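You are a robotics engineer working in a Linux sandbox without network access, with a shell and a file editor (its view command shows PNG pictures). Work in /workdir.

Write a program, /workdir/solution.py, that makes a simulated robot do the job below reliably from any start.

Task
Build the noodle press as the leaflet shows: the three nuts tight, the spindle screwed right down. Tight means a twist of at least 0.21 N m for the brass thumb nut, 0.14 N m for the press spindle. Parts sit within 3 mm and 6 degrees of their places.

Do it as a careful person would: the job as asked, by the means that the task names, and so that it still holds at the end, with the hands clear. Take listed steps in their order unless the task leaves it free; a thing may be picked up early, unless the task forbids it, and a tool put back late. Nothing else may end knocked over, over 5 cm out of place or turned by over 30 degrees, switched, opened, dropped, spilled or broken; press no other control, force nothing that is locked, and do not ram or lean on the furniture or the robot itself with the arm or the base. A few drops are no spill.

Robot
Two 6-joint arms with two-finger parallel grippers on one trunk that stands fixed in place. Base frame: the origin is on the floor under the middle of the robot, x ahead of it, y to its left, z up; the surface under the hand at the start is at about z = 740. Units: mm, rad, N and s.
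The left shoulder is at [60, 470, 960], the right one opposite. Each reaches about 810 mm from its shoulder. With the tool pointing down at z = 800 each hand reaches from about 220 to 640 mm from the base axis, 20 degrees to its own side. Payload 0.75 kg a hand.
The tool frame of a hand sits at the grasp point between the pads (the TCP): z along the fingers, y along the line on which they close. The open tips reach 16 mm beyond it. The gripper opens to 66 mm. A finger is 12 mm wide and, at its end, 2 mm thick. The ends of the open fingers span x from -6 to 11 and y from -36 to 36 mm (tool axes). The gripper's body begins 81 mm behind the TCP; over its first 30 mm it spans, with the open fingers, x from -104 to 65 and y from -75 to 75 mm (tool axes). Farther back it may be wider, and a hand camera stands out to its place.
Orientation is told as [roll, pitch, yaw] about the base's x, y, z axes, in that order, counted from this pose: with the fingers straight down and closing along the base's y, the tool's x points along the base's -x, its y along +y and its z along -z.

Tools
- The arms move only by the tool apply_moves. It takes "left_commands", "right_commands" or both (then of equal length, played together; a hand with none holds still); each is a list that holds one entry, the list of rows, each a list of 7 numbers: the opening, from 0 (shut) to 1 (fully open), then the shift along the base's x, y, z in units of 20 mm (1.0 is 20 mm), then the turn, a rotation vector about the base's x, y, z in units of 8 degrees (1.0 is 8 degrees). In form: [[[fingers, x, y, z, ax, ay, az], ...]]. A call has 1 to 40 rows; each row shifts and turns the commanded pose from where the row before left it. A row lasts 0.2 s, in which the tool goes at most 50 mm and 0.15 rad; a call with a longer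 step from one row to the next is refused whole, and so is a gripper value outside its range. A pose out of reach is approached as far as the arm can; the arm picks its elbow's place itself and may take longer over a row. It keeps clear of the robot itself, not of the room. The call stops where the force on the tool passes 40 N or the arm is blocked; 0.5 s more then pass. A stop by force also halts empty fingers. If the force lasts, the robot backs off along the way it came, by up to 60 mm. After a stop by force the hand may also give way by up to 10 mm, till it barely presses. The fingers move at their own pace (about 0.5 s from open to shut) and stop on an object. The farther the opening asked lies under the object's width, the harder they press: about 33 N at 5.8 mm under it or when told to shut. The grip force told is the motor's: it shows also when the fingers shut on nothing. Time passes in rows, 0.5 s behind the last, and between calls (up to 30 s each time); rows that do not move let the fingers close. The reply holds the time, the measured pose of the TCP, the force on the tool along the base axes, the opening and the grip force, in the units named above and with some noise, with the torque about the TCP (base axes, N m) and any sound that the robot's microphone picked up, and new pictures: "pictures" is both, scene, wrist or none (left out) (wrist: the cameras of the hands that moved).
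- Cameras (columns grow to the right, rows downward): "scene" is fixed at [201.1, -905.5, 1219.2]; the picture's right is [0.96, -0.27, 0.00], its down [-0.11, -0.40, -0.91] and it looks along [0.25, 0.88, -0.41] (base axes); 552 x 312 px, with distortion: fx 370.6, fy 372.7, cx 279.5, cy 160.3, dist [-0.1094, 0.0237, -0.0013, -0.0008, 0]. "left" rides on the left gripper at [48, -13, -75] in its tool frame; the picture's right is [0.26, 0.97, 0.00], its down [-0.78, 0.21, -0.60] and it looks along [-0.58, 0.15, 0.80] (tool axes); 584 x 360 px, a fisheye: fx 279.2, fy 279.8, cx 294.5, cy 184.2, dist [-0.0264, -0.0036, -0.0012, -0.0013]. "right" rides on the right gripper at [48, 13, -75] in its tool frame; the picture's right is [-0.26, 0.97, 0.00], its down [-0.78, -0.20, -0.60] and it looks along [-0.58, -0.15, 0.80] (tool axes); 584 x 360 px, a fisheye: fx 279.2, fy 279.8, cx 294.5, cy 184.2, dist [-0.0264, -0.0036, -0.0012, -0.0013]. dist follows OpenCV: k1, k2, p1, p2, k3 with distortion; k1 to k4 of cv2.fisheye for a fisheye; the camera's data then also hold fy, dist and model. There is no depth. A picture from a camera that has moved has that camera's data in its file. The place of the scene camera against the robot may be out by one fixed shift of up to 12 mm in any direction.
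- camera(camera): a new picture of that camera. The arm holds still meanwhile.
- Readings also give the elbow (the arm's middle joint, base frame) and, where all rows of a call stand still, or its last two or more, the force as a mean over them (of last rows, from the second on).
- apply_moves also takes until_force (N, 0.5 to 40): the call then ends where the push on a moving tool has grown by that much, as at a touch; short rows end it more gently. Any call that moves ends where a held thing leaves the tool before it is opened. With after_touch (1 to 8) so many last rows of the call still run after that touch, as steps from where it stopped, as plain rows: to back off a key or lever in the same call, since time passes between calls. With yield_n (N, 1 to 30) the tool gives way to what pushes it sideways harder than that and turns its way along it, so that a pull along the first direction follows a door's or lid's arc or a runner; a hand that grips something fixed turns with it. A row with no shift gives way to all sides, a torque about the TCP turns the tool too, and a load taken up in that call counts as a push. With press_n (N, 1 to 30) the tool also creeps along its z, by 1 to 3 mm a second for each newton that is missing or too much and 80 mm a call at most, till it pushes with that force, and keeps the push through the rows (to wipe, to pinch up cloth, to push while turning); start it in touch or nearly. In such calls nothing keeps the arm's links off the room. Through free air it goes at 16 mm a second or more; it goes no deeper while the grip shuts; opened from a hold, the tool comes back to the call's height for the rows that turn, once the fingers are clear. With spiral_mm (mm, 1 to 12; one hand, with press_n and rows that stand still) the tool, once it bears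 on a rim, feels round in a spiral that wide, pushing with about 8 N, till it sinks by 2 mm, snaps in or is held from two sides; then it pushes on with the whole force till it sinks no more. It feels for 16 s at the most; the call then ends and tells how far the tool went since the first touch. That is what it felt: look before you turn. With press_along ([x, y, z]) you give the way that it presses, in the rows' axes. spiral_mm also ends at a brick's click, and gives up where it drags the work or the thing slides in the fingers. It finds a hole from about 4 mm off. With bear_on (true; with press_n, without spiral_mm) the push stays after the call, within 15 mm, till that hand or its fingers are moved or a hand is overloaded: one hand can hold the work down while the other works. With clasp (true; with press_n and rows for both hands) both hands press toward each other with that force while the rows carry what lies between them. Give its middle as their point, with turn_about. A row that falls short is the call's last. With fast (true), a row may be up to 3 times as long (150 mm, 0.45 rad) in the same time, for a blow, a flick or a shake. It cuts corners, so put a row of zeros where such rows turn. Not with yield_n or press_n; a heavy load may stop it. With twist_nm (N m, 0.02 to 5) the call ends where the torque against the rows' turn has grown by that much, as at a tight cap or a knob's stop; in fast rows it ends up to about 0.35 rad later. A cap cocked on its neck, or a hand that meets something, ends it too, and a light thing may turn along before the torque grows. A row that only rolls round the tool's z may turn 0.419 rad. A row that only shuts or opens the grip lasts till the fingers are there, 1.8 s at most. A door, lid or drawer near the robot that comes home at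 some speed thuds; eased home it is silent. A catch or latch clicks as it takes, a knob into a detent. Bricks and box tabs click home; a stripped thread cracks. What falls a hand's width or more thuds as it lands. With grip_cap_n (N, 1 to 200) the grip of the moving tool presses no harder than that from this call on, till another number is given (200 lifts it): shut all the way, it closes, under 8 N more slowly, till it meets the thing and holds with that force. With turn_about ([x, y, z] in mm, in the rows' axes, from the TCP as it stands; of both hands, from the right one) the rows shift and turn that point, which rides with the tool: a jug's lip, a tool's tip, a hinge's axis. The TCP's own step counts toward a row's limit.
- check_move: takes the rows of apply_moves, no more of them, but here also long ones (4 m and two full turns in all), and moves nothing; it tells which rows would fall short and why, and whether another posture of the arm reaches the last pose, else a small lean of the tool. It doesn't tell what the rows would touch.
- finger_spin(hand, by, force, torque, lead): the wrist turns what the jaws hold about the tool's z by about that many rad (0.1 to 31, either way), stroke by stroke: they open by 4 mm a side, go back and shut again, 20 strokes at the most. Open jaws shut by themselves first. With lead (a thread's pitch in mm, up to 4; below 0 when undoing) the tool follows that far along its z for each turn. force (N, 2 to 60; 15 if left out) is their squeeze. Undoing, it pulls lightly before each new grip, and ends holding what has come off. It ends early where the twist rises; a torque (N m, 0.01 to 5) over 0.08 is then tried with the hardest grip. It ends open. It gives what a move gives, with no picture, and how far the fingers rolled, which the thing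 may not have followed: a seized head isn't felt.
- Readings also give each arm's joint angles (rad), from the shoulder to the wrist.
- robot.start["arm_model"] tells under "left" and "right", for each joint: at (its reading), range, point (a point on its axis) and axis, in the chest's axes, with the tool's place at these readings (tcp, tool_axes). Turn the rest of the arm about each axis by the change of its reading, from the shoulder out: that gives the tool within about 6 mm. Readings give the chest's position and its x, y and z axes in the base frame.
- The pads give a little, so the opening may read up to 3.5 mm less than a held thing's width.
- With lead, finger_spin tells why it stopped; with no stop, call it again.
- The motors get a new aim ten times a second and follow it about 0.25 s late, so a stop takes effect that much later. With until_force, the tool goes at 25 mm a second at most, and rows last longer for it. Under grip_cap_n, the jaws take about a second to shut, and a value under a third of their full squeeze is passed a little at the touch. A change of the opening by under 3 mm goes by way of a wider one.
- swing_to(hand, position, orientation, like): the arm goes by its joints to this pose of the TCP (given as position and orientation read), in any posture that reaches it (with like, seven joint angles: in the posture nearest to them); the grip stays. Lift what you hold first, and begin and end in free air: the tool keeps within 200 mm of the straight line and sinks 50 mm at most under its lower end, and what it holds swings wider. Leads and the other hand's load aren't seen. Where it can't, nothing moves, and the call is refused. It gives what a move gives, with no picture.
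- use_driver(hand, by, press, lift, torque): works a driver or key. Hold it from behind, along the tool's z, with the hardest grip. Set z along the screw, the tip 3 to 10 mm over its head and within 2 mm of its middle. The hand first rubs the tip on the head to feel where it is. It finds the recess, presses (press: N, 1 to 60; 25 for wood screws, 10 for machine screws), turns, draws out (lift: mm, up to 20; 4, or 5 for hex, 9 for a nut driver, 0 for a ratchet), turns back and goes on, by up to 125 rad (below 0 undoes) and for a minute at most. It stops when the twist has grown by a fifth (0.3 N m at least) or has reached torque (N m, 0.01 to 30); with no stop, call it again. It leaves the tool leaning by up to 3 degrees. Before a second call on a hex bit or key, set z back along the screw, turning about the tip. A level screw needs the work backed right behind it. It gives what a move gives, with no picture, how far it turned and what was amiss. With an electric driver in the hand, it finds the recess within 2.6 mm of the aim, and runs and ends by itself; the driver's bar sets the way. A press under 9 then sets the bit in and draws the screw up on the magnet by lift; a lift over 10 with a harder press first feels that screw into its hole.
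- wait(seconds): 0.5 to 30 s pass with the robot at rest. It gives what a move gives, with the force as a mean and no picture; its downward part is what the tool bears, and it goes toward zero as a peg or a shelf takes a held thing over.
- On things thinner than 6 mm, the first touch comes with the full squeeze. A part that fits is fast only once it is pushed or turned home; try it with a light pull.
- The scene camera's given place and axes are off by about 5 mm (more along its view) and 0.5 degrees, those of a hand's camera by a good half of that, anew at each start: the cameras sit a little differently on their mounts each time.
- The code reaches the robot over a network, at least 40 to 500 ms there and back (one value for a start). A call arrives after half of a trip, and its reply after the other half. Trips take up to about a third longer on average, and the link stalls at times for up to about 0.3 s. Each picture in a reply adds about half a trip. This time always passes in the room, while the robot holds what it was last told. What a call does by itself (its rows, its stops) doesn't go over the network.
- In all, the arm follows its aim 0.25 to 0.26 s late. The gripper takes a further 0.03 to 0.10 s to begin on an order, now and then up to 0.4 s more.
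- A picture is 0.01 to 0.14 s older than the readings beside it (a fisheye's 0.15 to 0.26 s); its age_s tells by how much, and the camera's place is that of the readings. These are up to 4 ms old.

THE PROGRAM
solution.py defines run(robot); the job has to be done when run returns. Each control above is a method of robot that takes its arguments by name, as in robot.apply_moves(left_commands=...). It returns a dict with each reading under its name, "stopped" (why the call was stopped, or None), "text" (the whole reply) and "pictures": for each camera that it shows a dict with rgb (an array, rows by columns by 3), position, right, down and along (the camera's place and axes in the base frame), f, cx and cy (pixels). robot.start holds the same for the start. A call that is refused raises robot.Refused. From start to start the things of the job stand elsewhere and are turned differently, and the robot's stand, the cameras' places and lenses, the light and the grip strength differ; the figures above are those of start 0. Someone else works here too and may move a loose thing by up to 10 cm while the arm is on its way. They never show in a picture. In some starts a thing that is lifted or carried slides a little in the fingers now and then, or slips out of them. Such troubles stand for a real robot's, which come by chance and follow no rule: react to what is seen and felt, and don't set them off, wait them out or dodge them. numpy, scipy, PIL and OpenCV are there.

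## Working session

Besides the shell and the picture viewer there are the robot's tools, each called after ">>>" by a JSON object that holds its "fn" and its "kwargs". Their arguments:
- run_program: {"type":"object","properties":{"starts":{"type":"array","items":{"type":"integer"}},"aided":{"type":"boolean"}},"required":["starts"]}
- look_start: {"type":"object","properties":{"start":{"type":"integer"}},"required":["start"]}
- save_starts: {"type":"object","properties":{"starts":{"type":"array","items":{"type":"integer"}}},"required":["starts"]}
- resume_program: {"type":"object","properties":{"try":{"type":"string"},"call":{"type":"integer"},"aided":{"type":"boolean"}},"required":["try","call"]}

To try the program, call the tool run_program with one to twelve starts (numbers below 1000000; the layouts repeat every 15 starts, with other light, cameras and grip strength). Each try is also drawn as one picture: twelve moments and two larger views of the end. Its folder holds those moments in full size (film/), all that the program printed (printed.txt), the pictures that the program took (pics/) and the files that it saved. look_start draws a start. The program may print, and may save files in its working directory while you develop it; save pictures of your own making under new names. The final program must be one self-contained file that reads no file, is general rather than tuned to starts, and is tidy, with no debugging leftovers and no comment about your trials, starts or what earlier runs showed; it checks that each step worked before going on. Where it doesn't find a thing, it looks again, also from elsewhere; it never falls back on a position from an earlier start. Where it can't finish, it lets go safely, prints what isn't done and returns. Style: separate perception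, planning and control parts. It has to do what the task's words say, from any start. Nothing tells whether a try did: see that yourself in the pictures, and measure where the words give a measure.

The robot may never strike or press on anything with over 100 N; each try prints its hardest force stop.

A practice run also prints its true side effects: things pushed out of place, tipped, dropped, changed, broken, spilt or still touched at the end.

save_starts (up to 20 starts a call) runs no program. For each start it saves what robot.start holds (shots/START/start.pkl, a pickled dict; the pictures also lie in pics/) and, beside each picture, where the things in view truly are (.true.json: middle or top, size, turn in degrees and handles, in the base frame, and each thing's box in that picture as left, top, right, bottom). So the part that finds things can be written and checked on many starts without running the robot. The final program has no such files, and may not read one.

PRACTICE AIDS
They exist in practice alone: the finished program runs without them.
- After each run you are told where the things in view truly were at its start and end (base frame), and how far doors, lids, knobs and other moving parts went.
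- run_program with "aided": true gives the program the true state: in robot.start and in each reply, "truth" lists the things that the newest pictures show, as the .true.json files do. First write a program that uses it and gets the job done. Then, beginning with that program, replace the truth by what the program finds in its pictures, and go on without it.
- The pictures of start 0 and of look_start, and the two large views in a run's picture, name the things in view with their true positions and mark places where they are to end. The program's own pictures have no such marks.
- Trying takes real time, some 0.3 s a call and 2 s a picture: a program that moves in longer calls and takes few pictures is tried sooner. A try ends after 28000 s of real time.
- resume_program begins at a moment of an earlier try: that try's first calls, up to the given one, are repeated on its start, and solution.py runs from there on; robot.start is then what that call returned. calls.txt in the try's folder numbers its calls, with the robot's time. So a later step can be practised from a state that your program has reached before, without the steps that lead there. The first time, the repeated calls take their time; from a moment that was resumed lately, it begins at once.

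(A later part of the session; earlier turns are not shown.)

```bash
cd /workdir && cat src/34_parts.py src/36_scene.py
```

```text
# ======================================================================================
# Perception: finding the loose parts
# ======================================================================================

FREE = np.array([0.15, 0.15, 0.15, 5.0, 5.0, 4.0])
ASKEW = np.array([0.04, 0.04, 0.04, 2.0, 2.0, 1.0])
CLEARLY_SEEN = 0.36


class Relief:
    """The views' edges laid over each other at each height, in which a shape is sought at all places at once."""

    RISE, MARGIN = 10 / 3, 45

    def __init__(self, views, plan, boards):
        self.views, self.plan, self.layers = views, plan, {}
        self.board_rims = on_boards(boards, plan.at(0), 5) & ~on_boards(boards, plan.at(0), -4)

    def layer(self, level):
        if level not in self.layers:
            points, total, weights = self.plan.at(TABLE_Z + level * self.RISE), 0.0, 0.0
            for view in self.views:
                pixels = view.project(points)
                along_x, along_y = np.gradient(pixels @ [1, 1j])
                weight = view.shows(pixels) * np.minimum(1, 300 / length(points - view.eye)) ** 4
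                total = total + sampled(view.grain, pixels) @ [1, -1j] * np.exp(2j * np.angle(along_x + 1j * along_y)) * weight
                weights = weights + weight
            field = np.pad(total / (weights + 0.1) * np.where(self.board_rims & (level < 5), 0.3, 1), self.MARGIN)
            self.layers[level] = field.real.astype(np.float32), field.imag.astype(np.float32)
        return self.layers[level]

    def match(self, kind, T):
        """For each place, how well the edges agree with the outline from above of a kind posed about the origin."""
        above = carried(inverse(T), Z * 1e5)
        points, tangents = kind.edges(above, 2.5 + kind.reach / 9)
        seen = ~kind.hides(points, above)
        points, turns = carried(T, points[seen]), -(unit(tangents[seen] @ T[:2, :3].T) @ [1, 1j]) ** 2
        cells = np.round((points - Z * TABLE_Z) / [self.plan.cell, self.plan.cell, self.RISE]).astype(int) + [self.MARGIN, self.MARGIN, 0]
        rows, columns = self.plan.xy.shape[:2]
        total = np.zeros((rows, columns), np.float32)
        for (i, j, level), turn in zip(cells, turns):
            for field, weight in zip(self.layer(level), (turn.real, turn.imag)):
                cv2.scaleAdd(field[i:i + rows, j:j + columns], weight, total, total)
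        return total / (len(points) + 2)


def resting(kind, R):
    """The pose of a turned kind with its middle over the origin and its lowest point at height 0."""
    return pose(R, np.r_[-(R @ kind.middle)[:2], -(kind.hull @ R[2]).min() - 0.1])


def attitudes(kind, tilt):
    """The ways in which a kind can face at a tilt given in degrees."""
    step, sine = 9.0 / kind.reach, abs(math.sin(math.radians(tilt)))
    period = np.pi if kind.either_way and tilt == 90 else TURN
    yaws = np.linspace(0, period, int(period * min(1, 1.5 * sine) / step) + 1, endpoint=False)
    spins = np.arange(0, TURN / kind.spokes, step) if kind.spokes and sine < 0.9 else [0.0]
    return [resting(kind, rot_z(yaw) @ rot_y(math.radians(tilt)) @ rot_z(spin)) for yaw in yaws for spin in spins]


def likely_poses(relief, kind, tilts, boards, known):
    """The poses at which a kind matches best, apart from each other and from the known things."""
    plan = relief.plan
    poses = [shifted(T, Z * ground) for tilt in tilts for T in attitudes(kind, tilt) for ground in (TABLE_Z, BOARD_Z)[:1 + (tilt in kind.rests)]]
    raised = on_boards(boards, plan.at(0), 8)
    for foot in (thing for thing in known if thing.kind is FOOT):
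        raised |= length(plan.xy - foot.T[:2, 3]) < FOOT_RADIUS
    barred = {False: on_boards(boards, plan.at(0), -kind.reach - 5), True: ~raised}
    best, which = np.zeros(plan.xy.shape[:2]), np.zeros(plan.xy.shape[:2], int)
    for index, T in enumerate(poses):
        score = relief.match(kind, T) * ~barred[carried(T, kind.hull)[:, 2].min() > TABLE_Z + 5]
        which[score > best] = index
        best = np.maximum(best, score)
    for thing in known:
        for piece in thing.kind.pieces if thing.kind in (*PARTS, LEAFLET) and thing.kind is not DISH else ():
            cells = (carried(thing.T, piece)[:, :2] - plan.xy[0, 0]) / plan.cell
            cv2.fillConvexPoly(best, cv2.convexHull(cells[:, ::-1].round().astype(np.int32)), 0)
    for _ in range(2 * kind.count + 3):
        spot = plan.peak(best)
        if best.max() > 0.1:
            yield shifted(poses[which.flat[best.argmax()]], (*spot, 0))
        best[length(plan.xy - spot) < 14] = 0


def closest_views(views, point, count):
    showing = [view for view in views if view.shows(view.project(point))]
    return sorted(showing, key=lambda view: length(point - view.eye))[:count]


def colour_share(views, thing, blockers):
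    """How much of what should show of the thing has its colour."""
    points, values = thing.skin[::3], [np.zeros(5)]
    for view in views:
        pixels = view.project(points[view.unhidden(points, {thing, *blockers})])
        values.append(likeness(sampled(view.smooth, pixels), view, thing.kind.colour))
    return float(np.concatenate(values).mean())


def seat(thing, boards):
    """Puts a thing that stands level exactly on its ground; else leaves it as it was seen."""
    kind, axis = thing.kind, thing.T[:3, 2]
    if kind.either_way and axis[2] < 0:
        thing.T = thing.T @ pose(rot_y(np.pi), 2 * kind.middle)
    bottom = thing.T[2, 3]
    ground = min((TABLE_Z, BOARD_Z), key=lambda z: abs(z - bottom))
    backed = on_boards(boards, thing.middle, 4 if ground == BOARD_Z else -4) == (ground == BOARD_Z)
    if backed and abs(bottom - ground) < 4 and tilt_of(thing.T) < 0.02 + 2.0 / kind.reach:
        middle, R = thing.middle, swing(thing.T[:3, 2], Z) @ thing.T[:3, :3]
        thing.T = pose(R, (*middle[:2], ground))
        thing.expect(FLAT)
    else:
        thing.expect(ASKEW)


def evidence(views, thing, blockers):
    """How surely the views show the thing where it is thought to be, from 0 to 1."""
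    edges = sweep(views, thing, np.zeros((1, 3)), blockers)[0]
    return edges * ramp(colour_share(views, thing, blockers), 0.0, 0.3)


def sighting(views, kind, T, boards, known):
    """A thing fitted from a rough pose, and the evidence for it."""
    thing = Thing(kind, T, FREE)
    near = closest_views(views, thing.middle, 7)
    adjust(near, [thing], (3, 2.5, 2, 1.5, 1.2, 1), known, cameras=False)
    seat(thing, boards)
    adjust(near, [thing], (1.5, 1), known, cameras=False)
    sunk = ground_under(boards, thing.skin) - thing.skin[:, 2]
    return evidence(near, thing, known) * ramp(sunk.max(), 12, 4), thing


def ground_under(boards, points):
    return np.where(on_boards(boards, points, -3), BOARD_Z, TABLE_Z)


def overlap(a, b):
    """Whether two things would lie in each other."""
    if length(a.middle - b.middle) > a.kind.reach + b.kind.reach or b.kind.colour == "wood":
        return False
    return any((cKDTree(p.skin).query(q.skin, distance_upper_bound=3.0)[0] < 3.0).mean() > 0.15 for p, q in ((a, b), (b, a)))


def find_parts(views, wanted, plan, boards, known):
    """Finds as many as it can of the wanted kinds, first as they usually rest, then at any tilt."""
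    relief, found, wanted = Relief(views, plan, boards), [], list(wanted)
    candidates = []
    for askew, least in ((False, 0.6), (True, CLEARLY_SEEN)):
        for kind in dict.fromkeys(wanted):
            odd = (9, 18) if kind.spokes else range(15, 90 if kind.either_way else 180, 15)
            for tilts in [odd] if askew else [[tilt] for tilt in kind.rests]:
                poses = likely_poses(relief, kind, tilts, boards, known + found)
                candidates += [sighting(views, kind, T, boards, known + found) for T in poses]
        for score, thing in sorted(candidates, key=lambda candidate: -candidate[0]):
            if score > least and thing.kind in wanted and not any(overlap(thing, other) for other in known + found):
                wanted.remove(thing.kind)
                found.append(thing)
    return found


# ======================================================================================
# Perception: keeping track of everything
# ======================================================================================

FAINTLY_SEEN = 0.22
UNDER_CAMERA = np.array([0.007, 0.007, 0.05, 4.0, 4.0, 2.0])
STANDING = np.array([1e-4, 1e-4, 0.05, 3.0, 3.0, 1.2])
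IN_FINGERS = np.array([0.05, 0.15, 0.05, 4.0, 0.7, 4.0])
IN_ITS_SEAT = np.array([0.01, 0.01, 0.02, 1.5, 1.5, 0.5])
NEAR_ITS_SEAT = np.array([0.03, 0.03, 0.02, 1.5, 1.5, 2.0])
ON_ITS_THREAD = np.array([0.005, 0.005, 0.05, 0.4, 0.4, 2.0])
CLOSE_FIT = (2.5, 2, 1.5, 1.2, 1, 1)


def upright(T, z):
    return pose(swing(T[:3, 2], Z) @ T[:3, :3], (*T[:2, 3], z))


def yawed(T, angles):
    return [nudged(T, np.r_[0, 0, angle, 0, 0, 0]) for angle in angles]


class Scene:
    """All that is known of the table: the foot with what is mounted on it, the loose parts and the fixtures."""

    def __init__(self, views):
        for calibration in {view.calibration for view in views}:
            calibrate_mount([view for view in views if view.calibration is calibration])
        for view in views:
            view.place()
        self.foot, self.boards = find_ground(views)
        if evidence(views, self.foot, ()) < CLEARLY_SEEN:
            raise Setback("the press foot was not found")
        self.fixtures = [find_leaflet(views, self.boards), Thing(PEGS, self.boards[0].T), Thing(STAND, self.boards[1].T)]
        middle = np.mean([board.middle[1] for board in self.boards])
        self.low, self.high = np.array([find_table_edge(views), middle - 620]), np.array([780, middle + 620])
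        self.loose = []
        self.seek(views)

    @property
    def things(self):
        return self.foot.group + self.loose + self.fixtures

    @property
    def missing(self):
        known = [thing.kind for thing in self.things]
        return [kind for kind in PARTS for _ in range(kind.count - known.count(kind))]

    def mounted(self, kind):
        return [part for part in self.foot.riders if part.kind is kind]

    def cloud(self, without=()):
        """Points on all that a hand has to keep clear of."""
        return np.vstack([thing.skin for thing in self.things if thing not in without] + [ROBOT_STAND.skin]).astype(np.float32)

    def plan(self, centre=None, reach=np.inf):
        centre = self.low if centre is None else centre[:2]
        return Plan(2.5, np.clip(centre - reach, self.low, self.high - 50), np.clip(centre + reach, self.low + 50, self.high))

    def seek(self, views, centre=None, reach=np.inf):
        balance(views, self.boards)
        self.loose += find_parts(views, self.missing, self.plan(centre, reach), self.boards, self.things)

    def review(self, views, centre=None, reach=np.inf):
        """Checks what the views show against what is known, and seeks what has gone."""
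        balance(views, self.boards)
        plan = self.plan(centre, reach)
        inside = [thing for thing in (self.foot, *self.loose) if centre is None or length(thing.middle[:2] - centre[:2]) < reach]
        for thing in inside:
            near = closest_views(views, thing.middle, 6)
            if thing is self.foot and len(near) > 1 and self.track_foot(near) < CLEARLY_SEEN:
                self.find_foot(views)
            elif thing is not self.foot and len(near) > 1 and self.track_part(near, thing) < CLEARLY_SEEN:
                self.loose.remove(thing)
        self.loose += find_parts(views, self.missing, plan, self.boards, self.things)

    def find_foot(self, views):
        """Seeks the foot after someone has moved it."""
        plan, old = self.plan(self.foot.middle, 160), upright(self.foot.T, TABLE_Z)
        spot = plan.peak(Relief(views, plan, self.boards).match(DISC, pose(p=Z * TABLE_Z)))
        poses = yawed(pose(old[:3, :3], (*spot, TABLE_Z)), span(TURN / 6, 0.025))
        move_to_best(views, self.foot, poses, grid(span(3, 1.5), span(3, 1.5), [0]), spacing=12)
        if self.track_foot(views) < FAINTLY_SEEN:
            self.foot.move_to(old)
            raise Setback("the press foot was not found")

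    def track(self, views, thing, spread, reach, yaws=(0.0,)):
        """Refits a thing that should be near where it was; it stays there unless the views bear out the fit."""
        balance(views, self.boards)
        before, shifts = thing.T, grid(span(reach, 1.0), span(reach, 1.0), [0])
        move_to_best(views, thing, yawed(before, yaws), shifts, self.things, doubt=0.003 * length(shifts))
        thing.expect(spread)
        adjust(views, [thing], CLOSE_FIT, self.things, cameras=False)
        score = evidence(views, thing, self.things)
        if score < FAINTLY_SEEN:
            thing.move_to(before)
        return score

    def track_foot(self, views, reach=9.0):
        self.foot.move_to(upright(self.foot.T, TABLE_Z))
        return self.track(views, self.foot, UNDER_CAMERA, reach, span(0.06, 0.015))

    def track_part(self, views, part):
        level = tilt_of(part.T) < 0.01
        yaws = span(0.06, 0.02) if part.kind.spokes or not level else (0.0,)
        return self.track(views, part, STANDING if level else ASKEW, 11.0, yaws)

    def track_held(self, view, part, in_hand):
        """Refits a held part, which may have slid or swung in the fingers; returns the evidence for it."""
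        balance([view], self.boards)
        tool, swings, slides = view.tool, span(0.24, 0.03), grid(span(7, 0.7), [0], span(7, 0.7))
        pads = tool @ pose(p=Z * 8)
        poses = [pads @ pose(rot_y(angle)) @ inverse(pads) @ tool @ in_hand for angle in swings]
        doubt = 0.25 * abs(swings)[:, None] + 0.006 * length(slides)
        move_to_best([view], part, poses, slides @ tool[:3, :3].T, self.things, doubt=doubt)
        part.expect(IN_FINGERS, pads)
        adjust([view], [part], (4, 3) + CLOSE_FIT, self.things, cameras=False)
        return evidence([view], part, self.things)

    def track_seated(self, view, part, seat, highest):
        """Fits a part that was let go over its seat, and may have stuck on its way down."""
        shifts = grid(span(2, 1.0), span(2, 1.0), np.arange(0, highest + 4, 1.0))
        move_to_best([view], part, [seat], shifts, self.things, doubt=0.02 * length(shifts[:, :2]) + 0.001 * shifts[:, 2])
        part.expect(NEAR_ITS_SEAT)
        adjust([view], [part], CLOSE_FIT, self.things, cameras=False)
        return evidence([view], part, self.things)

    def track_screw(self, view, part, lowest):
        """Fits a nut or the spindle somewhere on its thread, above its lowest pose."""
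        poses = yawed(lowest, np.arange(0, np.pi, 0.02) if part.kind.spokes else [0.0])
        shifts = grid(span(1, 1.0), span(1, 1.0), np.arange(-1, 18, 0.5))
        move_to_best([view], part, poses, shifts, self.things, doubt=0.02 * length(shifts[:, :2]))
        part.expect(ON_ITS_THREAD)
        adjust([view], [part], CLOSE_FIT, self.things, cameras=False)
        return evidence([view], part, self.things)

    def follow_foot(self, view, rod, pin, turn):
        """Refits the foot after one of its rods was drawn to the pin, which turned it by about that much."""
        held = pose(rot_z(turn) @ (self.foot.T @ rod)[:3, :3], (*pin[:2], TABLE_Z))
        poses = [T @ inverse(rod) for T in yawed(held, span(0.6, 0.015))]
        move_to_best([view], self.foot, poses, grid(span(6, 1.5), span(6, 1.5), [0]), self.things, 10)
        return self.track_foot([view])
```

```bash
cd /workdir && cat src/40_planning.py src/42_drag.py
```

```text
# ======================================================================================
# Planning: the leaflet's steps, and the ways to hold each part
# ======================================================================================

# Heights of a part's underside above the table: where it rests, and where it first meets what guides it.
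# `drop` is how far above its rest it may be let go.
Step = collections.namedtuple("Step", "kind seats rest entry drop guide")
CENTRE = [np.eye(4)]
STEPS = [
    Step(DISH, CENTRE, 13, 15, 0, FOOT),
    Step(LONG_SLEEVE, RODS, 13, ROD_TOP, 45, FOOT),
    Step(HOLDER, CENTRE, 73, ROD_TOP, 25, FOOT),
    Step(CUP, CENTRE, 53, 81, 5, HOLDER),
    Step(PISTON, CENTRE, 56, 103, 20, CUP),
    Step(SHORT_SLEEVE, RODS, 81, ROD_TOP, 25, FOOT),
    Step(BRIDGE, CENTRE, 126, ROD_TOP, 0, FOOT),
    Step(NUT, RODS, 143.5, ROD_TOP, 0, FOOT),
    Step(SPINDLE, CENTRE, 135, 150, 0, BRIDGE),
]
SET_DOWN = Step(None, (), 0, 8, 0, None)
LOOKING_GAP = 16.0

Grip = collections.namedtuple("Grip", "tool width cost")
LEANS = np.radians([0, 12, -12, 24, -24, 36, -36, 48, -48, 60, -60, 75, -75, 90, -90])


def grips_at(tips, closing, width, depths, toward=-Z, leans=LEANS, cost=0.0, lean_cost=0.0):
    """Grips whose fingertips reach down to a point of the part; a depth tells how far beyond the TCP they hold it."""
    R = np.stack([np.cross(closing, toward), closing, toward], 1)
    grips = []
    for lean, depth in itertools.product(leans, depths):
        held = np.array(tips) - toward * ((FINGER_TIP - depth) * math.cos(lean) + 7.5 * abs(math.sin(lean)))
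        tool = pose(R @ rot_y(lean), held) @ pose(p=-Z * depth)
        grips.append(Grip(tool, width, cost + 0.08 * (depth - depths[0]) + lean_cost * lean ** 2))
    return grips


def all_grips():
    wall, bearings = rot_y(0.43), [rot_z(a) for a in np.radians([30, 12, 48])]
    grips = {
        DISH: [grips_at((43.4, 0, 23) - 16 * wall[:, 2], s * wall[:, 0], 2.6, [6], -wall[:, 2], LEANS[:7], lean_cost=2) for s in (1, -1)],
        LONG_SLEEVE: [grips_at((0, 0, 38), Y, 18, [3, 9, 13])],
        HOLDER: [grips_at(R @ (34.3, 0, 1.5), s * R[:, 0], 10, [12], leans=LEANS[:9], lean_cost=3) for R in bearings for s in (1, -1)]
        + [grips_at((0, 48, 1.5), s * X, 17.4, [12], leans=LEANS[:9], cost=0.7, lean_cost=2) for s in (1, -1)],
        CUP: [grips_at((0, 0, 34.5), Y, 55, [8, 12])],
        PISTON: [grips_at((0, 0, 42), Y, 16, [3, 9], lean_cost=0.5), grips_at((0, 0, 16), Y, 16, [6], cost=1)],
        SHORT_SLEEVE: [grips_at((0, 0, 23), Y, 18, [3, 9, 13])],
        BRIDGE: [grips_at((0, 0, 11), rot_z(a)[:, 0], 30, [9], leans=LEANS[:9], lean_cost=1) for a in np.arange(8) * TURN / 24],
        NUT: [grips_at((0, 0, 2), Y, 28, [9, 12], lean_cost=1)],
        SPINDLE: [grips_at((0, 0, 44), X, 20.5, [6], leans=LEANS[:9])]
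        + [grips_at((0, 21, 54.3) - 7 * rot_y(b)[:, 2], s * rot_y(b)[:, 0], 12.4, [9], -rot_y(b)[:, 2], LEANS[:5], cost=1.5)
           for b in span(1.4, 0.35) for s in (1, -1)],
    }
    return {kind: sum(groups, []) for kind, groups in grips.items()}


GRIPS = all_grips()


def alike_poses(kind, T, spokes):
    """Poses in which a part with so many spokes looks the same as at T."""
    spins = np.arange(spokes) * TURN / spokes if spokes else heading(T[2, :2]) + np.arange(24) * TURN / 24
    poses = [T @ pose(rot_z(spin)) for spin in spins]
    return poses + [P @ pose(rot_y(np.pi), 2 * kind.middle) for P in poses if kind.either_way]


def seat_spokes(step):
    return 3 if step.kind in (HOLDER, BRIDGE) else 0


def squared_up(T, seat, spokes):
    """The pose in a seat that is nearest to the attitude T."""
    R = swing(T[:3, 2], seat[:3, 2]) @ T[:3, :3]
    if spokes:
        R = R @ rot_z(-wrapped(heading(R[:, 0] @ seat[:3, :3]), TURN / spokes))
    return pose(R, seat[:3, 3])


def way_out(tool):
    """The direction nearest to straight up in which open fingers slide off what they held."""
    return unit(Z - tool[2, 1] * tool[:3, 1])


def hover_over(tool, part):
    """The pose above a grip from which the part is looked at."""
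    tips = carried(tool, Z * FINGER_TIP)[2] - 5
    return shifted(tool, way_out(tool) * max(32.0, carried(part.T, part.kind.hull)[:, 2].max() + 10 - tips))


# ======================================================================================
# Planning: clearances and routes
# ======================================================================================

class Shape:
    """A set of convex pieces."""

    def __init__(self, pieces):
        planes = []
        for piece in pieces:
            normals = np.unique(np.vstack([ConvexHull(piece).equations[:, :3], np.eye(3), -np.eye(3)]).round(1), axis=0)
            planes.append(np.c_[unit(normals), (piece @ unit(normals).T).max(0)])
        self.planes, self.starts = np.vstack(planes).astype(np.float32), np.cumsum([0] + [len(p) for p in planes[:-1]])
        self.corners = np.vstack(pieces)
        self.middle, self.half = (self.corners.max(0) + self.corners.min(0)) / 2, np.ptp(self.corners, axis=0) / 2

    def clearance(self, T, points, most=20.0):
        """How far at least the points lie from the shape at pose T."""
        local = (T[:3, :3].T.astype(np.float32) @ points.T) - (T[:3, 3] @ T[:3, :3]).astype(np.float32)[:, None]
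        for axis in range(3):
            local = local[:, abs(local[axis] - self.middle[axis]) < self.half[axis] + most]
        if not local.size:
            return most
        return min(most, float(np.maximum.reduceat(self.planes[:, :3] @ local - self.planes[:, 3:], self.starts).min()))

    def headroom(self, T, boards):
        """How far the shape is above the table and the boards."""
        corners = carried(T, self.corners)
        return (corners[:, 2] - ground_under(boards, corners)).min()


@functools.lru_cache(maxsize=64)
def hand_shape(opening):
    return Shape([side for piece in FINGER_PIECES for side in on_fingers(piece, opening)] + HAND_PIECES)


@functools.cache
def part_shape(kind):
    return Shape(kind.pieces)


def tightness(clearance, roomy=12.0):
    return np.inf if clearance < 1.5 else 0.03 * max(0.0, roomy - clearance) ** 2


def strain(q):
    """How awkward a posture is: a stretched arm or a straight wrist moves poorly."""
    if q is None or (q < WORKING_RANGE[0]).any() or (q > WORKING_RANGE[1]).any():
        return np.inf
    return 6 * max(0, 0.95 - q[2]) ** 2 + 5 * max(0, 0.6 - q[4]) ** 2 + 0.25 * q[3] ** 2 + 0.02 * q[5] ** 2


def cheapest(options, judge, bound=np.inf):
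    """The least total cost among (cost, option) pairs, and its result; judge(option) gives a further cost and the result."""
    best = None
    for cost, option in sorted(options, key=lambda pair: pair[0]):
        if cost >= bound:
            break
        further, result = judge(option)
        if cost + further < bound:
            bound, best = cost + further, result
    return (np.inf if best is None else bound), best


def raised(calibration, q, rise):
    """Joint angles that lift the tool, drawn toward the shoulder as far as the arm needs for it."""
    tool = shifted(calibration.tool(q), Z * rise)
    inward = unit((SHOULDER[calibration.hand] - tool[:3, 3]) * [1, 1, 0])
    for pull in range(0, 160, 15):
        lifted = calibration.joints(shifted(tool, inward * pull))
        if lifted is not None and lifted[2] > 0.45 and abs(lifted - q).max() < 1.2 and abs(lifted[5]) < 2.93:
            return lifted
    return None


def route(scene, calibration, start, end, opening, load=None, in_hand=None):
    """Stations in joint space from start to end, at the lowest height that is clear."""
    cloud = scene.cloud(without=[load])
    shapes = [(hand_shape(round(opening)), np.eye(4))] + ([(part_shape(load.kind), in_hand)] if load else [])

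    def room(q):
        tool = calibration.tool(q)
        return min(min(shape.clearance(tool @ T, cloud), shape.headroom(tool @ T, scene.boards)) for shape, T in shapes)

    def shortfall(a, b, wanted):
        count = 2 + int(abs((b - a) * [1, 1, 1, 0.4, 0.4, 0.25]).max() / 0.03)
        worst = 0.0
        for q in np.linspace(a, b, count):
            worst = max(worst, wanted - room(q))
            if worst > wanted:
                return np.inf
        return 40 * worst

    def lifts(q):
        wanted = min(16.0, room(q)) - 2.0
        tops = [(rise, raised(calibration, q, rise) if rise else q) for rise in (0, 25, 50, 80, 110, 145, 185, 230)]
        return [(rise + shortfall(q, top, max(wanted, 0.5)) * (rise > 0), top) for rise, top in tops if top is not None]

    pairs = [(a + b, (up, down)) for (a, up), (b, down) in itertools.product(lifts(start), lifts(end))]
    stations = cheapest(pairs, lambda tops: (shortfall(*tops, 16.0), [*tops, end]))[1]
    if stations is None:
        raise Setback("no clear way for the %s arm" % calibration.hand)
    return stations


# ======================================================================================
# Planning: who takes a part, how, and where it goes
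# ======================================================================================

Take = collections.namedtuple("Take", "T opening")
Put = collections.namedtuple("Put", "T drop seat")
Carry = collections.namedtuple("Carry", "hand part grip take put step")
RELEASE_GAP, DEAREST = 5.0, 16.0
FOOT_MARKS = np.vstack([ring(FOOT_RADIUS, FOOT_HEIGHT, 25)] + [carried(rod, grid([0], [0], np.linspace(30, ROD_TOP + 1, 9))) for rod in RODS])


def nearest_hand(point):
    return min(HANDS, key=lambda hand: length(point[:2] - SHOULDER[hand][:2]))


class Planner:
    def __init__(self, scene, calibrations):
        self.scene, self.calibrations, self.sights = scene, calibrations, {}

    def effort(self, hand, tool, above):
        """The cost of working at a tool pose and at another above it."""
        if tool[2, 2] > -0.3:
            return np.inf
        joints = self.calibrations[hand].joints
        low = joints(tool)
        if strain(low) == np.inf:
            return np.inf
        high = joints(above)
        return np.inf if high is None or abs(high - low).max() > 1.5 else max(strain(low), strain(high)) + 2 * (1 + tool[2, 2])

    def blindness(self, hand, part, T, grip):
        """The cost of seeing little of the foot while the part hovers at T."""
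        calibration = self.calibrations[hand]
        if (hand, round(grip.width)) not in self.sights:
            self.sights[hand, round(grip.width)] = View(calibration.picture, calibration, np.ones(6), grip.width)
        view = self.sights[hand, round(grip.width)]
        view.pose = T @ grip.tool @ calibration.mount()
        view.eye = view.pose[:3, 3]
        marks = carried(self.scene.foot.T, FOOT_MARKS)
        weights = 1 / (1 + (length(marks - T[:3, 3]) / 70) ** 2)
        return 12 * max(0.0, 0.6 - np.average(view.unhidden(marks, [Thing(part.kind, T)]), weights=weights)) ** 2

    def takes(self, hand, part, grip):
        options = []
        for T in alike_poses(part.kind, part.T, part.kind.spokes):
            tool = T @ grip.tool
            options.append((self.effort(hand, tool, shifted(tool, Z * 40)), T))
        return [option for option in options if option[0] < np.inf]

    def judge_take(self, part, grip, T, cloud):
        tool, best = T @ grip.tool, (np.inf, None)
        poses = [shifted(tool, way_out(tool) * rise) for rise in (0, 16, 40)]
        for gap in (11, 6):
            shape = hand_shape(round(min(FULL_OPENING, grip.width + 2 * gap)))
            headroom = shape.headroom(tool, self.scene.boards)
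            if headroom > 0.2:
                cost = 0.2 * max(0, 2 - headroom) + tightness(min(shape.clearance(P, cloud) for P in poses))
                if cost < best[0]:
                    cost += tightness(min(shape.clearance(P, part.skin.astype(np.float32)) for P in poses[:2]), 9.0)
                    best = min(best, (cost, Take(T, min(FULL_OPENING, grip.width + 2 * gap))), key=lambda pair: pair[0])
        return best

    def puts(self, hand, kind, grip, step, seats):
        """Ways to bring a grip to the seats, a dict of poses."""
        rise = LOOKING_GAP + (step.entry if step is SET_DOWN else max(step.entry, ROD_TOP)) - step.rest
        options = []
        for key, seat_pose in seats.items():
            for T in alike_poses(kind, seat_pose, seat_spokes(step))[:seat_spokes(step) or 24]:
                tool = T @ grip.tool
                options.append((self.effort(hand, tool, shifted(tool, Z * rise)), (T, key)))
        return [option for option in options if option[0] < np.inf]

    def judge_put(self, hand, part, grip, step, T, key, cloud):
        tool, shape = T @ grip.tool, hand_shape(round(min(FULL_OPENING, grip.width + 2 * RELEASE_GAP)))
        room = min(shape.clearance(shifted(tool, Z * (step.drop + rise)), cloud) for rise in (15, 35, 65, 100))
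        if step is SET_DOWN:
            cost = tightness(part_shape(part.kind).clearance(T, cloud, 30.0) - 8, 22.0) + 1e9 * (shape.headroom(tool, self.scene.boards) < 0.2)
        else:
            cost = self.blindness(hand, part, shifted(T, Z * (step.entry + LOOKING_GAP - step.rest)), grip)
        best = (np.inf, None)
        for drop in range(step.drop, -1, -5):
            room = min(room, shape.clearance(shifted(tool, Z * drop), cloud))
            if room < 1.5:
                break
            best = min(best, (cost + tightness(room, 9.0) + 0.03 * drop, Put(T, drop, key)), key=lambda pair: pair[0])
        return best

    def put(self, hand, part, grip, step, seats):
        """The best way to bring a part in a given grip to one of the seats."""
        cloud = self.scene.cloud(without=[part])
        return cheapest(self.puts(hand, part.kind, grip, step, seats), lambda option: self.judge_put(hand, part, grip, step, *option, cloud))

    def carry(self, part, step, seats, bound=DEAREST, ignore=()):
        """The best way to take a part to one of the seats in one grip."""
        cloud = self.scene.cloud(without=[part, *ignore])
        near = [cloud[length(cloud[:, :2] - p[:2]) < 340] for p in (part.middle, np.mean([T[:3, 3] for T in seats.values()], 0))]
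        options = []
        for hand, grip in itertools.product(HANDS, GRIPS[part.kind]):
            takes = self.takes(hand, part, grip) if length(part.middle - SHOULDER[hand]) < 830 else ()
            puts = self.puts(hand, part.kind, grip, step, seats) if takes else ()
            if puts:
                least = min(cost for cost, _ in takes) + min(cost for cost, _ in puts)
                options.append((grip.cost + least, (hand, grip, takes, puts, least)))

        def judge(option):
            hand, grip, takes, puts, least = option
            taking, take = cheapest(takes, lambda T: self.judge_take(part, grip, T, near[0]), bound)
            putting, put = cheapest(puts, lambda choice: self.judge_put(hand, part, grip, step, *choice, near[1]), bound - taking)
            return taking + putting - least, Carry(hand, part, grip, take, put, step)

        return cheapest(options, judge, bound)

    def free_spots(self, part, hands, keep_clear=(), count=4, lying=False):
        """Poses, best first, at which a part can be set on flat ground within reach of the hands."""
        scene, kind = self.scene, part.kind
        radius = kind.reach if lying else kind.radius
        base = min(radius, 42.0)
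        points = Plan(10, scene.low + (base + 25, 120), scene.high - 120).at(0).reshape(-1, 3)
        flat = on_boards(scene.boards, points, -base - 4) | ~on_boards(scene.boards, points, radius + 8)
        obstacles = np.vstack([scene.cloud(without=[part])[:, :2], *keep_clear])
        room = cKDTree(obstacles).query(points[:, :2])[0] - (base + radius) / 2
        cost = np.where(flat & (room > 16), (np.maximum(0, 65 - room) / 28) ** 2, np.inf) + length(points - scene.foot.middle * [1, 1, 0]) / 400
        for hand in hands:
            distance = length(points[:, :2] - SHOULDER[hand][:2])
            cost += (np.maximum(0, distance - 520) / 70) ** 2 + (np.maximum(0, 330 - distance) / 40) ** 2
        spots = []
        while len(spots) < count and cost.min() < 25:
            best = points[cost.argmin()]
            T = resting(kind, rot_z(heading(best - SHOULDER[hands[0]])) @ rot_y(-math.radians(kind.rests[-1]))) if lying else np.eye(4)
            spots.append(shifted(T, best + Z * ground_under(scene.boards, best)))
            cost[length(points - best) < 45] = np.inf
        return spots

    def move_aside(self, parts, keep_clear):
        """A carry that takes one of the parts to free ground; one that lies may stay lying."""
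        user = nearest_hand(self.scene.foot.middle)
        options = [(rank / 2 + 4 * lying + (hand != user), (part, spot))
                   for part in parts for lying in {False, tilt_of(part.T) > 0.7} for hand in HANDS
                   for rank, spot in enumerate(self.free_spots(part, [hand], [keep_clear], 3, lying))]
        return cheapest(options, lambda option: self.carry(option[0], SET_DOWN, {0: option[1]}))[1]

    def way_to(self, part, step, seats):
        """The cost of getting a part to a seat, and the first carry: straight there, or to a spot for a new grip."""
        best = self.carry(part, step, seats)
        surcharge = 3.0 + 6.0 * (part.kind is SPINDLE)
        if best[0] > surcharge + 2:
            for spot in self.free_spots(part, [nearest_hand(part.middle), nearest_hand(self.scene.foot.middle)]):
                first, carry = self.carry(part, SET_DOWN, {0: spot}, bound=min(DEAREST, best[0] - surcharge))
                if carry:
                    moved = Thing(part.kind, carry.put.T)
                    second = self.carry(moved, step, seats, bound=min(DEAREST, best[0] - surcharge - first), ignore=[part])[0]
                    best = min(best, (first + second + surcharge, carry), key=lambda pair: pair[0])
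        return best

    def spot_for_load(self, hand, part, grip):
        """A pose on free ground for a part that is already held."""
        around = self.scene.foot.middle[:2] + np.vstack([circle(60) * radius for radius in (60, 120, 170)])[:, :2]
        spots = [(rank, spot) for rank, spot in enumerate(sum((self.free_spots(part, [hand], [around], 4, lying) for lying in (False, True)), []))]
        put = cheapest(spots, lambda spot: self.put(hand, part, grip, SET_DOWN, {0: spot}))[1]
        if put is None:
            raise Setback("no place to set the %s down" % part.kind.name)
        return put.T

    def turning_pose(self, part, thread, hands=HANDS):
        """The hand and the upright tool pose at which a stroke on a nut or the spindle begins."""
        options = []
        for hand, T in itertools.product(hands, alike_poses(NUT, part.T, part.kind.spokes)[:part.kind.spokes or 24]):
            tool = pose(swing(T[:3, 2], Z) @ T[:3, :3] @ rot_z(np.pi / 2) @ TOOL_DOWN, carried(T, Z * thread.tcp))
            q, above = (self.calibrations[hand].joints(shifted(tool, Z * rise)) for rise in (0, 32))
            if above is not None and above[2] > 0.3:
                first = SIDE[hand] * q[5]
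                options.append((4 * abs(first - thread.stroke / 2 - 0.1) * (first > 2.9 or part.kind is SPINDLE) + abs(first - 2.8) * (part.kind is NUT) - 3 * q[2], hand, tool))
        if not options:
            raise Setback("the %s lies out of reach" % part.kind.name)
        return min(options, key=lambda option: option[0])[1:]

    def open_seats(self, step):
        """The poses of the step's seats that are still empty, by their number."""
        seats = {key: self.seat_pose(step, key) for key in range(len(step.seats))}
        return {key: T for key, T in seats.items() if not any(length(p.T[:2, 3] - T[:2, 3]) < 30 for p in self.scene.mounted(step.kind))}

    def seat_pose(self, step, key):
        foot = self.scene.foot
        T = foot.T @ pose(p=step.seats[key][:3, 3] + Z * step.rest)
        for guide in self.scene.mounted(step.guide):
            T = shifted(T, (guide.middle - carried(foot.T, Z * (guide.middle - foot.T[:3, 3])[2])) * [1, 1, 0])
        return T

    def next_carry(self, step):
        """The carry that gets on best with a step."""
        seats, parts = self.open_seats(step), [part for part in self.scene.loose if part.kind is step.kind]
        options = [(0.0, part) for part in parts]
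        cost, carry = cheapest(options, lambda part: self.carry(part, step, seats), 3.0)
        if carry is None:
            cost, carry = cheapest(options, lambda part: self.way_to(part, step, seats))
        for part in parts:
            around = [other for other in self.scene.loose if other is not part and length(other.middle - part.middle) < 110]
            ground = part.middle[:2] + grid(span(90, 15), span(90, 15))
            carry = carry or self.move_aside([part], ground) or self.move_aside([p for p in around if p.kind is not SPINDLE], ground)
        if carry is None:
            raise Setback("no way to take the %s to its place" % step.kind.name)
        return carry


# ======================================================================================
# Planning: drawing the foot near enough for an upright hand to turn the nuts and the spindle
# ======================================================================================

NUT_REACH, SPINDLE_REACH = 570.0, 559.0
FOOT_GYRATION = 60.0
Drag = collections.namedtuple("Drag", "hand rod tool shift track")


def overreach(centres, yaws, margin=0.0):
    """How far beyond an upright hand's reach the worst of the nuts and the spindle is, for poses of the foot."""
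    def distance(points):
        return np.min([length(points - SHOULDER[hand][:2]) for hand in HANDS], 0)

    angles = np.add.outer([heading(spoke[:3, 0]) for spoke in SPOKES], yaws)
    rods = centres + ROD_CIRCLE * np.stack([np.cos(angles), np.sin(angles)], -1)
    return np.maximum(0, np.maximum(distance(rods).max(0) - NUT_REACH, distance(centres) - SPINDLE_REACH) + margin)


def trailed(centre, pin, shifts, count=12):
    """The tracks of the foot's centre, and how far it turns, when a rod is moved by each of the shifts."""
    angles, tracks = np.full(len(shifts), heading(pin - centre)), []
    for done in np.arange(1, count + 1) / count:
        angles = angles + ROD_CIRCLE * (np.cos(angles) * shifts[:, 1] - np.sin(angles) * shifts[:, 0]) / count / (ROD_CIRCLE ** 2 + FOOT_GYRATION ** 2)
        tracks.append(pin + done * shifts - ROD_CIRCLE * np.stack([np.cos(angles), np.sin(angles)], 1))
    return np.stack(tracks, 1), angles - heading(pin - centre)


def board_gap(boards, points):
    local = [abs(carried(inverse(board.T), points @ np.eye(2, 3))[..., :2]) - BOARD_HALF for board in boards]
    return np.min([length(np.maximum(p, 0)) for p in local], 0)


def next_drag(planner, farthest=np.inf):
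    """The pull at a rod that brings the foot best within reach; None if it is, and no farther than that from either arm."""
    scene = planner.scene
    centre, yaw = scene.foot.T[:2, 3], heading(scene.foot.T[:3, 0])
    if overreach(centre, yaw) == 0 and all(length(centre - SHOULDER[hand][:2]) < farthest for hand in HANDS):
        return None
    shifts, options = grid(np.arange(-200, 41, 8), span(96, 8)), []
    for index, rod in enumerate(RODS):
        tracks, turns = trailed(centre, (scene.foot.T @ rod)[:2, 3], shifts)
        ends, gaps = tracks[:, -1], board_gap(scene.boards, tracks) - FOOT_RADIUS
        cost = 0.25 * overreach(ends, yaw + turns, 10.0) + 0.01 * length(shifts)
        cost += sum((np.maximum(0, length(ends - SHOULDER[hand][:2]) - 560) / 80) ** 2 for hand in HANDS)
        cost += 0.5 * np.maximum(0, min(12, board_gap(scene.boards, centre) - FOOT_RADIUS) - gaps.min(1))
        cost += 0.2 * np.maximum(0, scene.low[0] + FOOT_RADIUS + 20 - ends[:, 0])
        options += [(cost[i], (index, np.r_[shifts[i], 0], np.vstack([centre, tracks[i]]))) for i in np.argsort(cost)[:12]]
    cloud = scene.cloud(without=scene.loose)

    def judge(option):
        index, shift, track = option
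        pin = scene.foot.T @ RODS[index]
        stack = [part.skin for part in scene.foot.riders if part.kind is not NUT]
        tips = max([TABLE_Z + 85] + [points[length(points[:, :2] - pin[:2, 3]) < 16, 2].max(initial=0) + 4 for points in stack])
        holds = []
        for hand, grip, T in itertools.product(HANDS, grips_at((0, 0, 0), Y, 8, [6], leans=LEANS[:7]), alike_poses(CUP, upright(pin, tips), 0)):
            tool = T @ grip.tool
            cost = planner.effort(hand, tool, shifted(tool, Z * (TABLE_Z + ROD_TOP + 20 - tips)))
            if cost < np.inf:
                holds.append((cost + planner.effort(hand, shifted(tool, shift), shifted(tool, shift + Z * 90)), (hand, tool)))
        return cheapest(holds, lambda hold: (tightness(hand_shape(50).clearance(hold[1], cloud)), Drag(hold[0], index, hold[1], shift, track)))

    drag = cheapest(options, judge)[1]
    if drag is None:
        raise Setback("no way to draw the foot nearer")
    return drag


def swept_ground(drag):
    """Points on the ground that the foot passes over."""
    return (drag.track[:, None] + np.vstack([circle(48) * r for r in (FOOT_RADIUS, 60, 25)])[:, :2]).reshape(-1, 2)


def clearing_carry(planner, drag):
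    """A carry that takes a loose part out of the foot's way, or None if the way is free."""
    ground = swept_ground(drag)
    tree = cKDTree(ground)
    blocking = [part for part in planner.scene.loose if tree.query(part.skin[:, :2])[0].min() < 18 and part.skin[:, 2].min() < BOARD_Z - 3]
    if not blocking:
        return None
    carry = planner.move_aside(blocking, ground)
    if carry is None:
        raise Setback("no way to clear the foot's way")
    return carry
```

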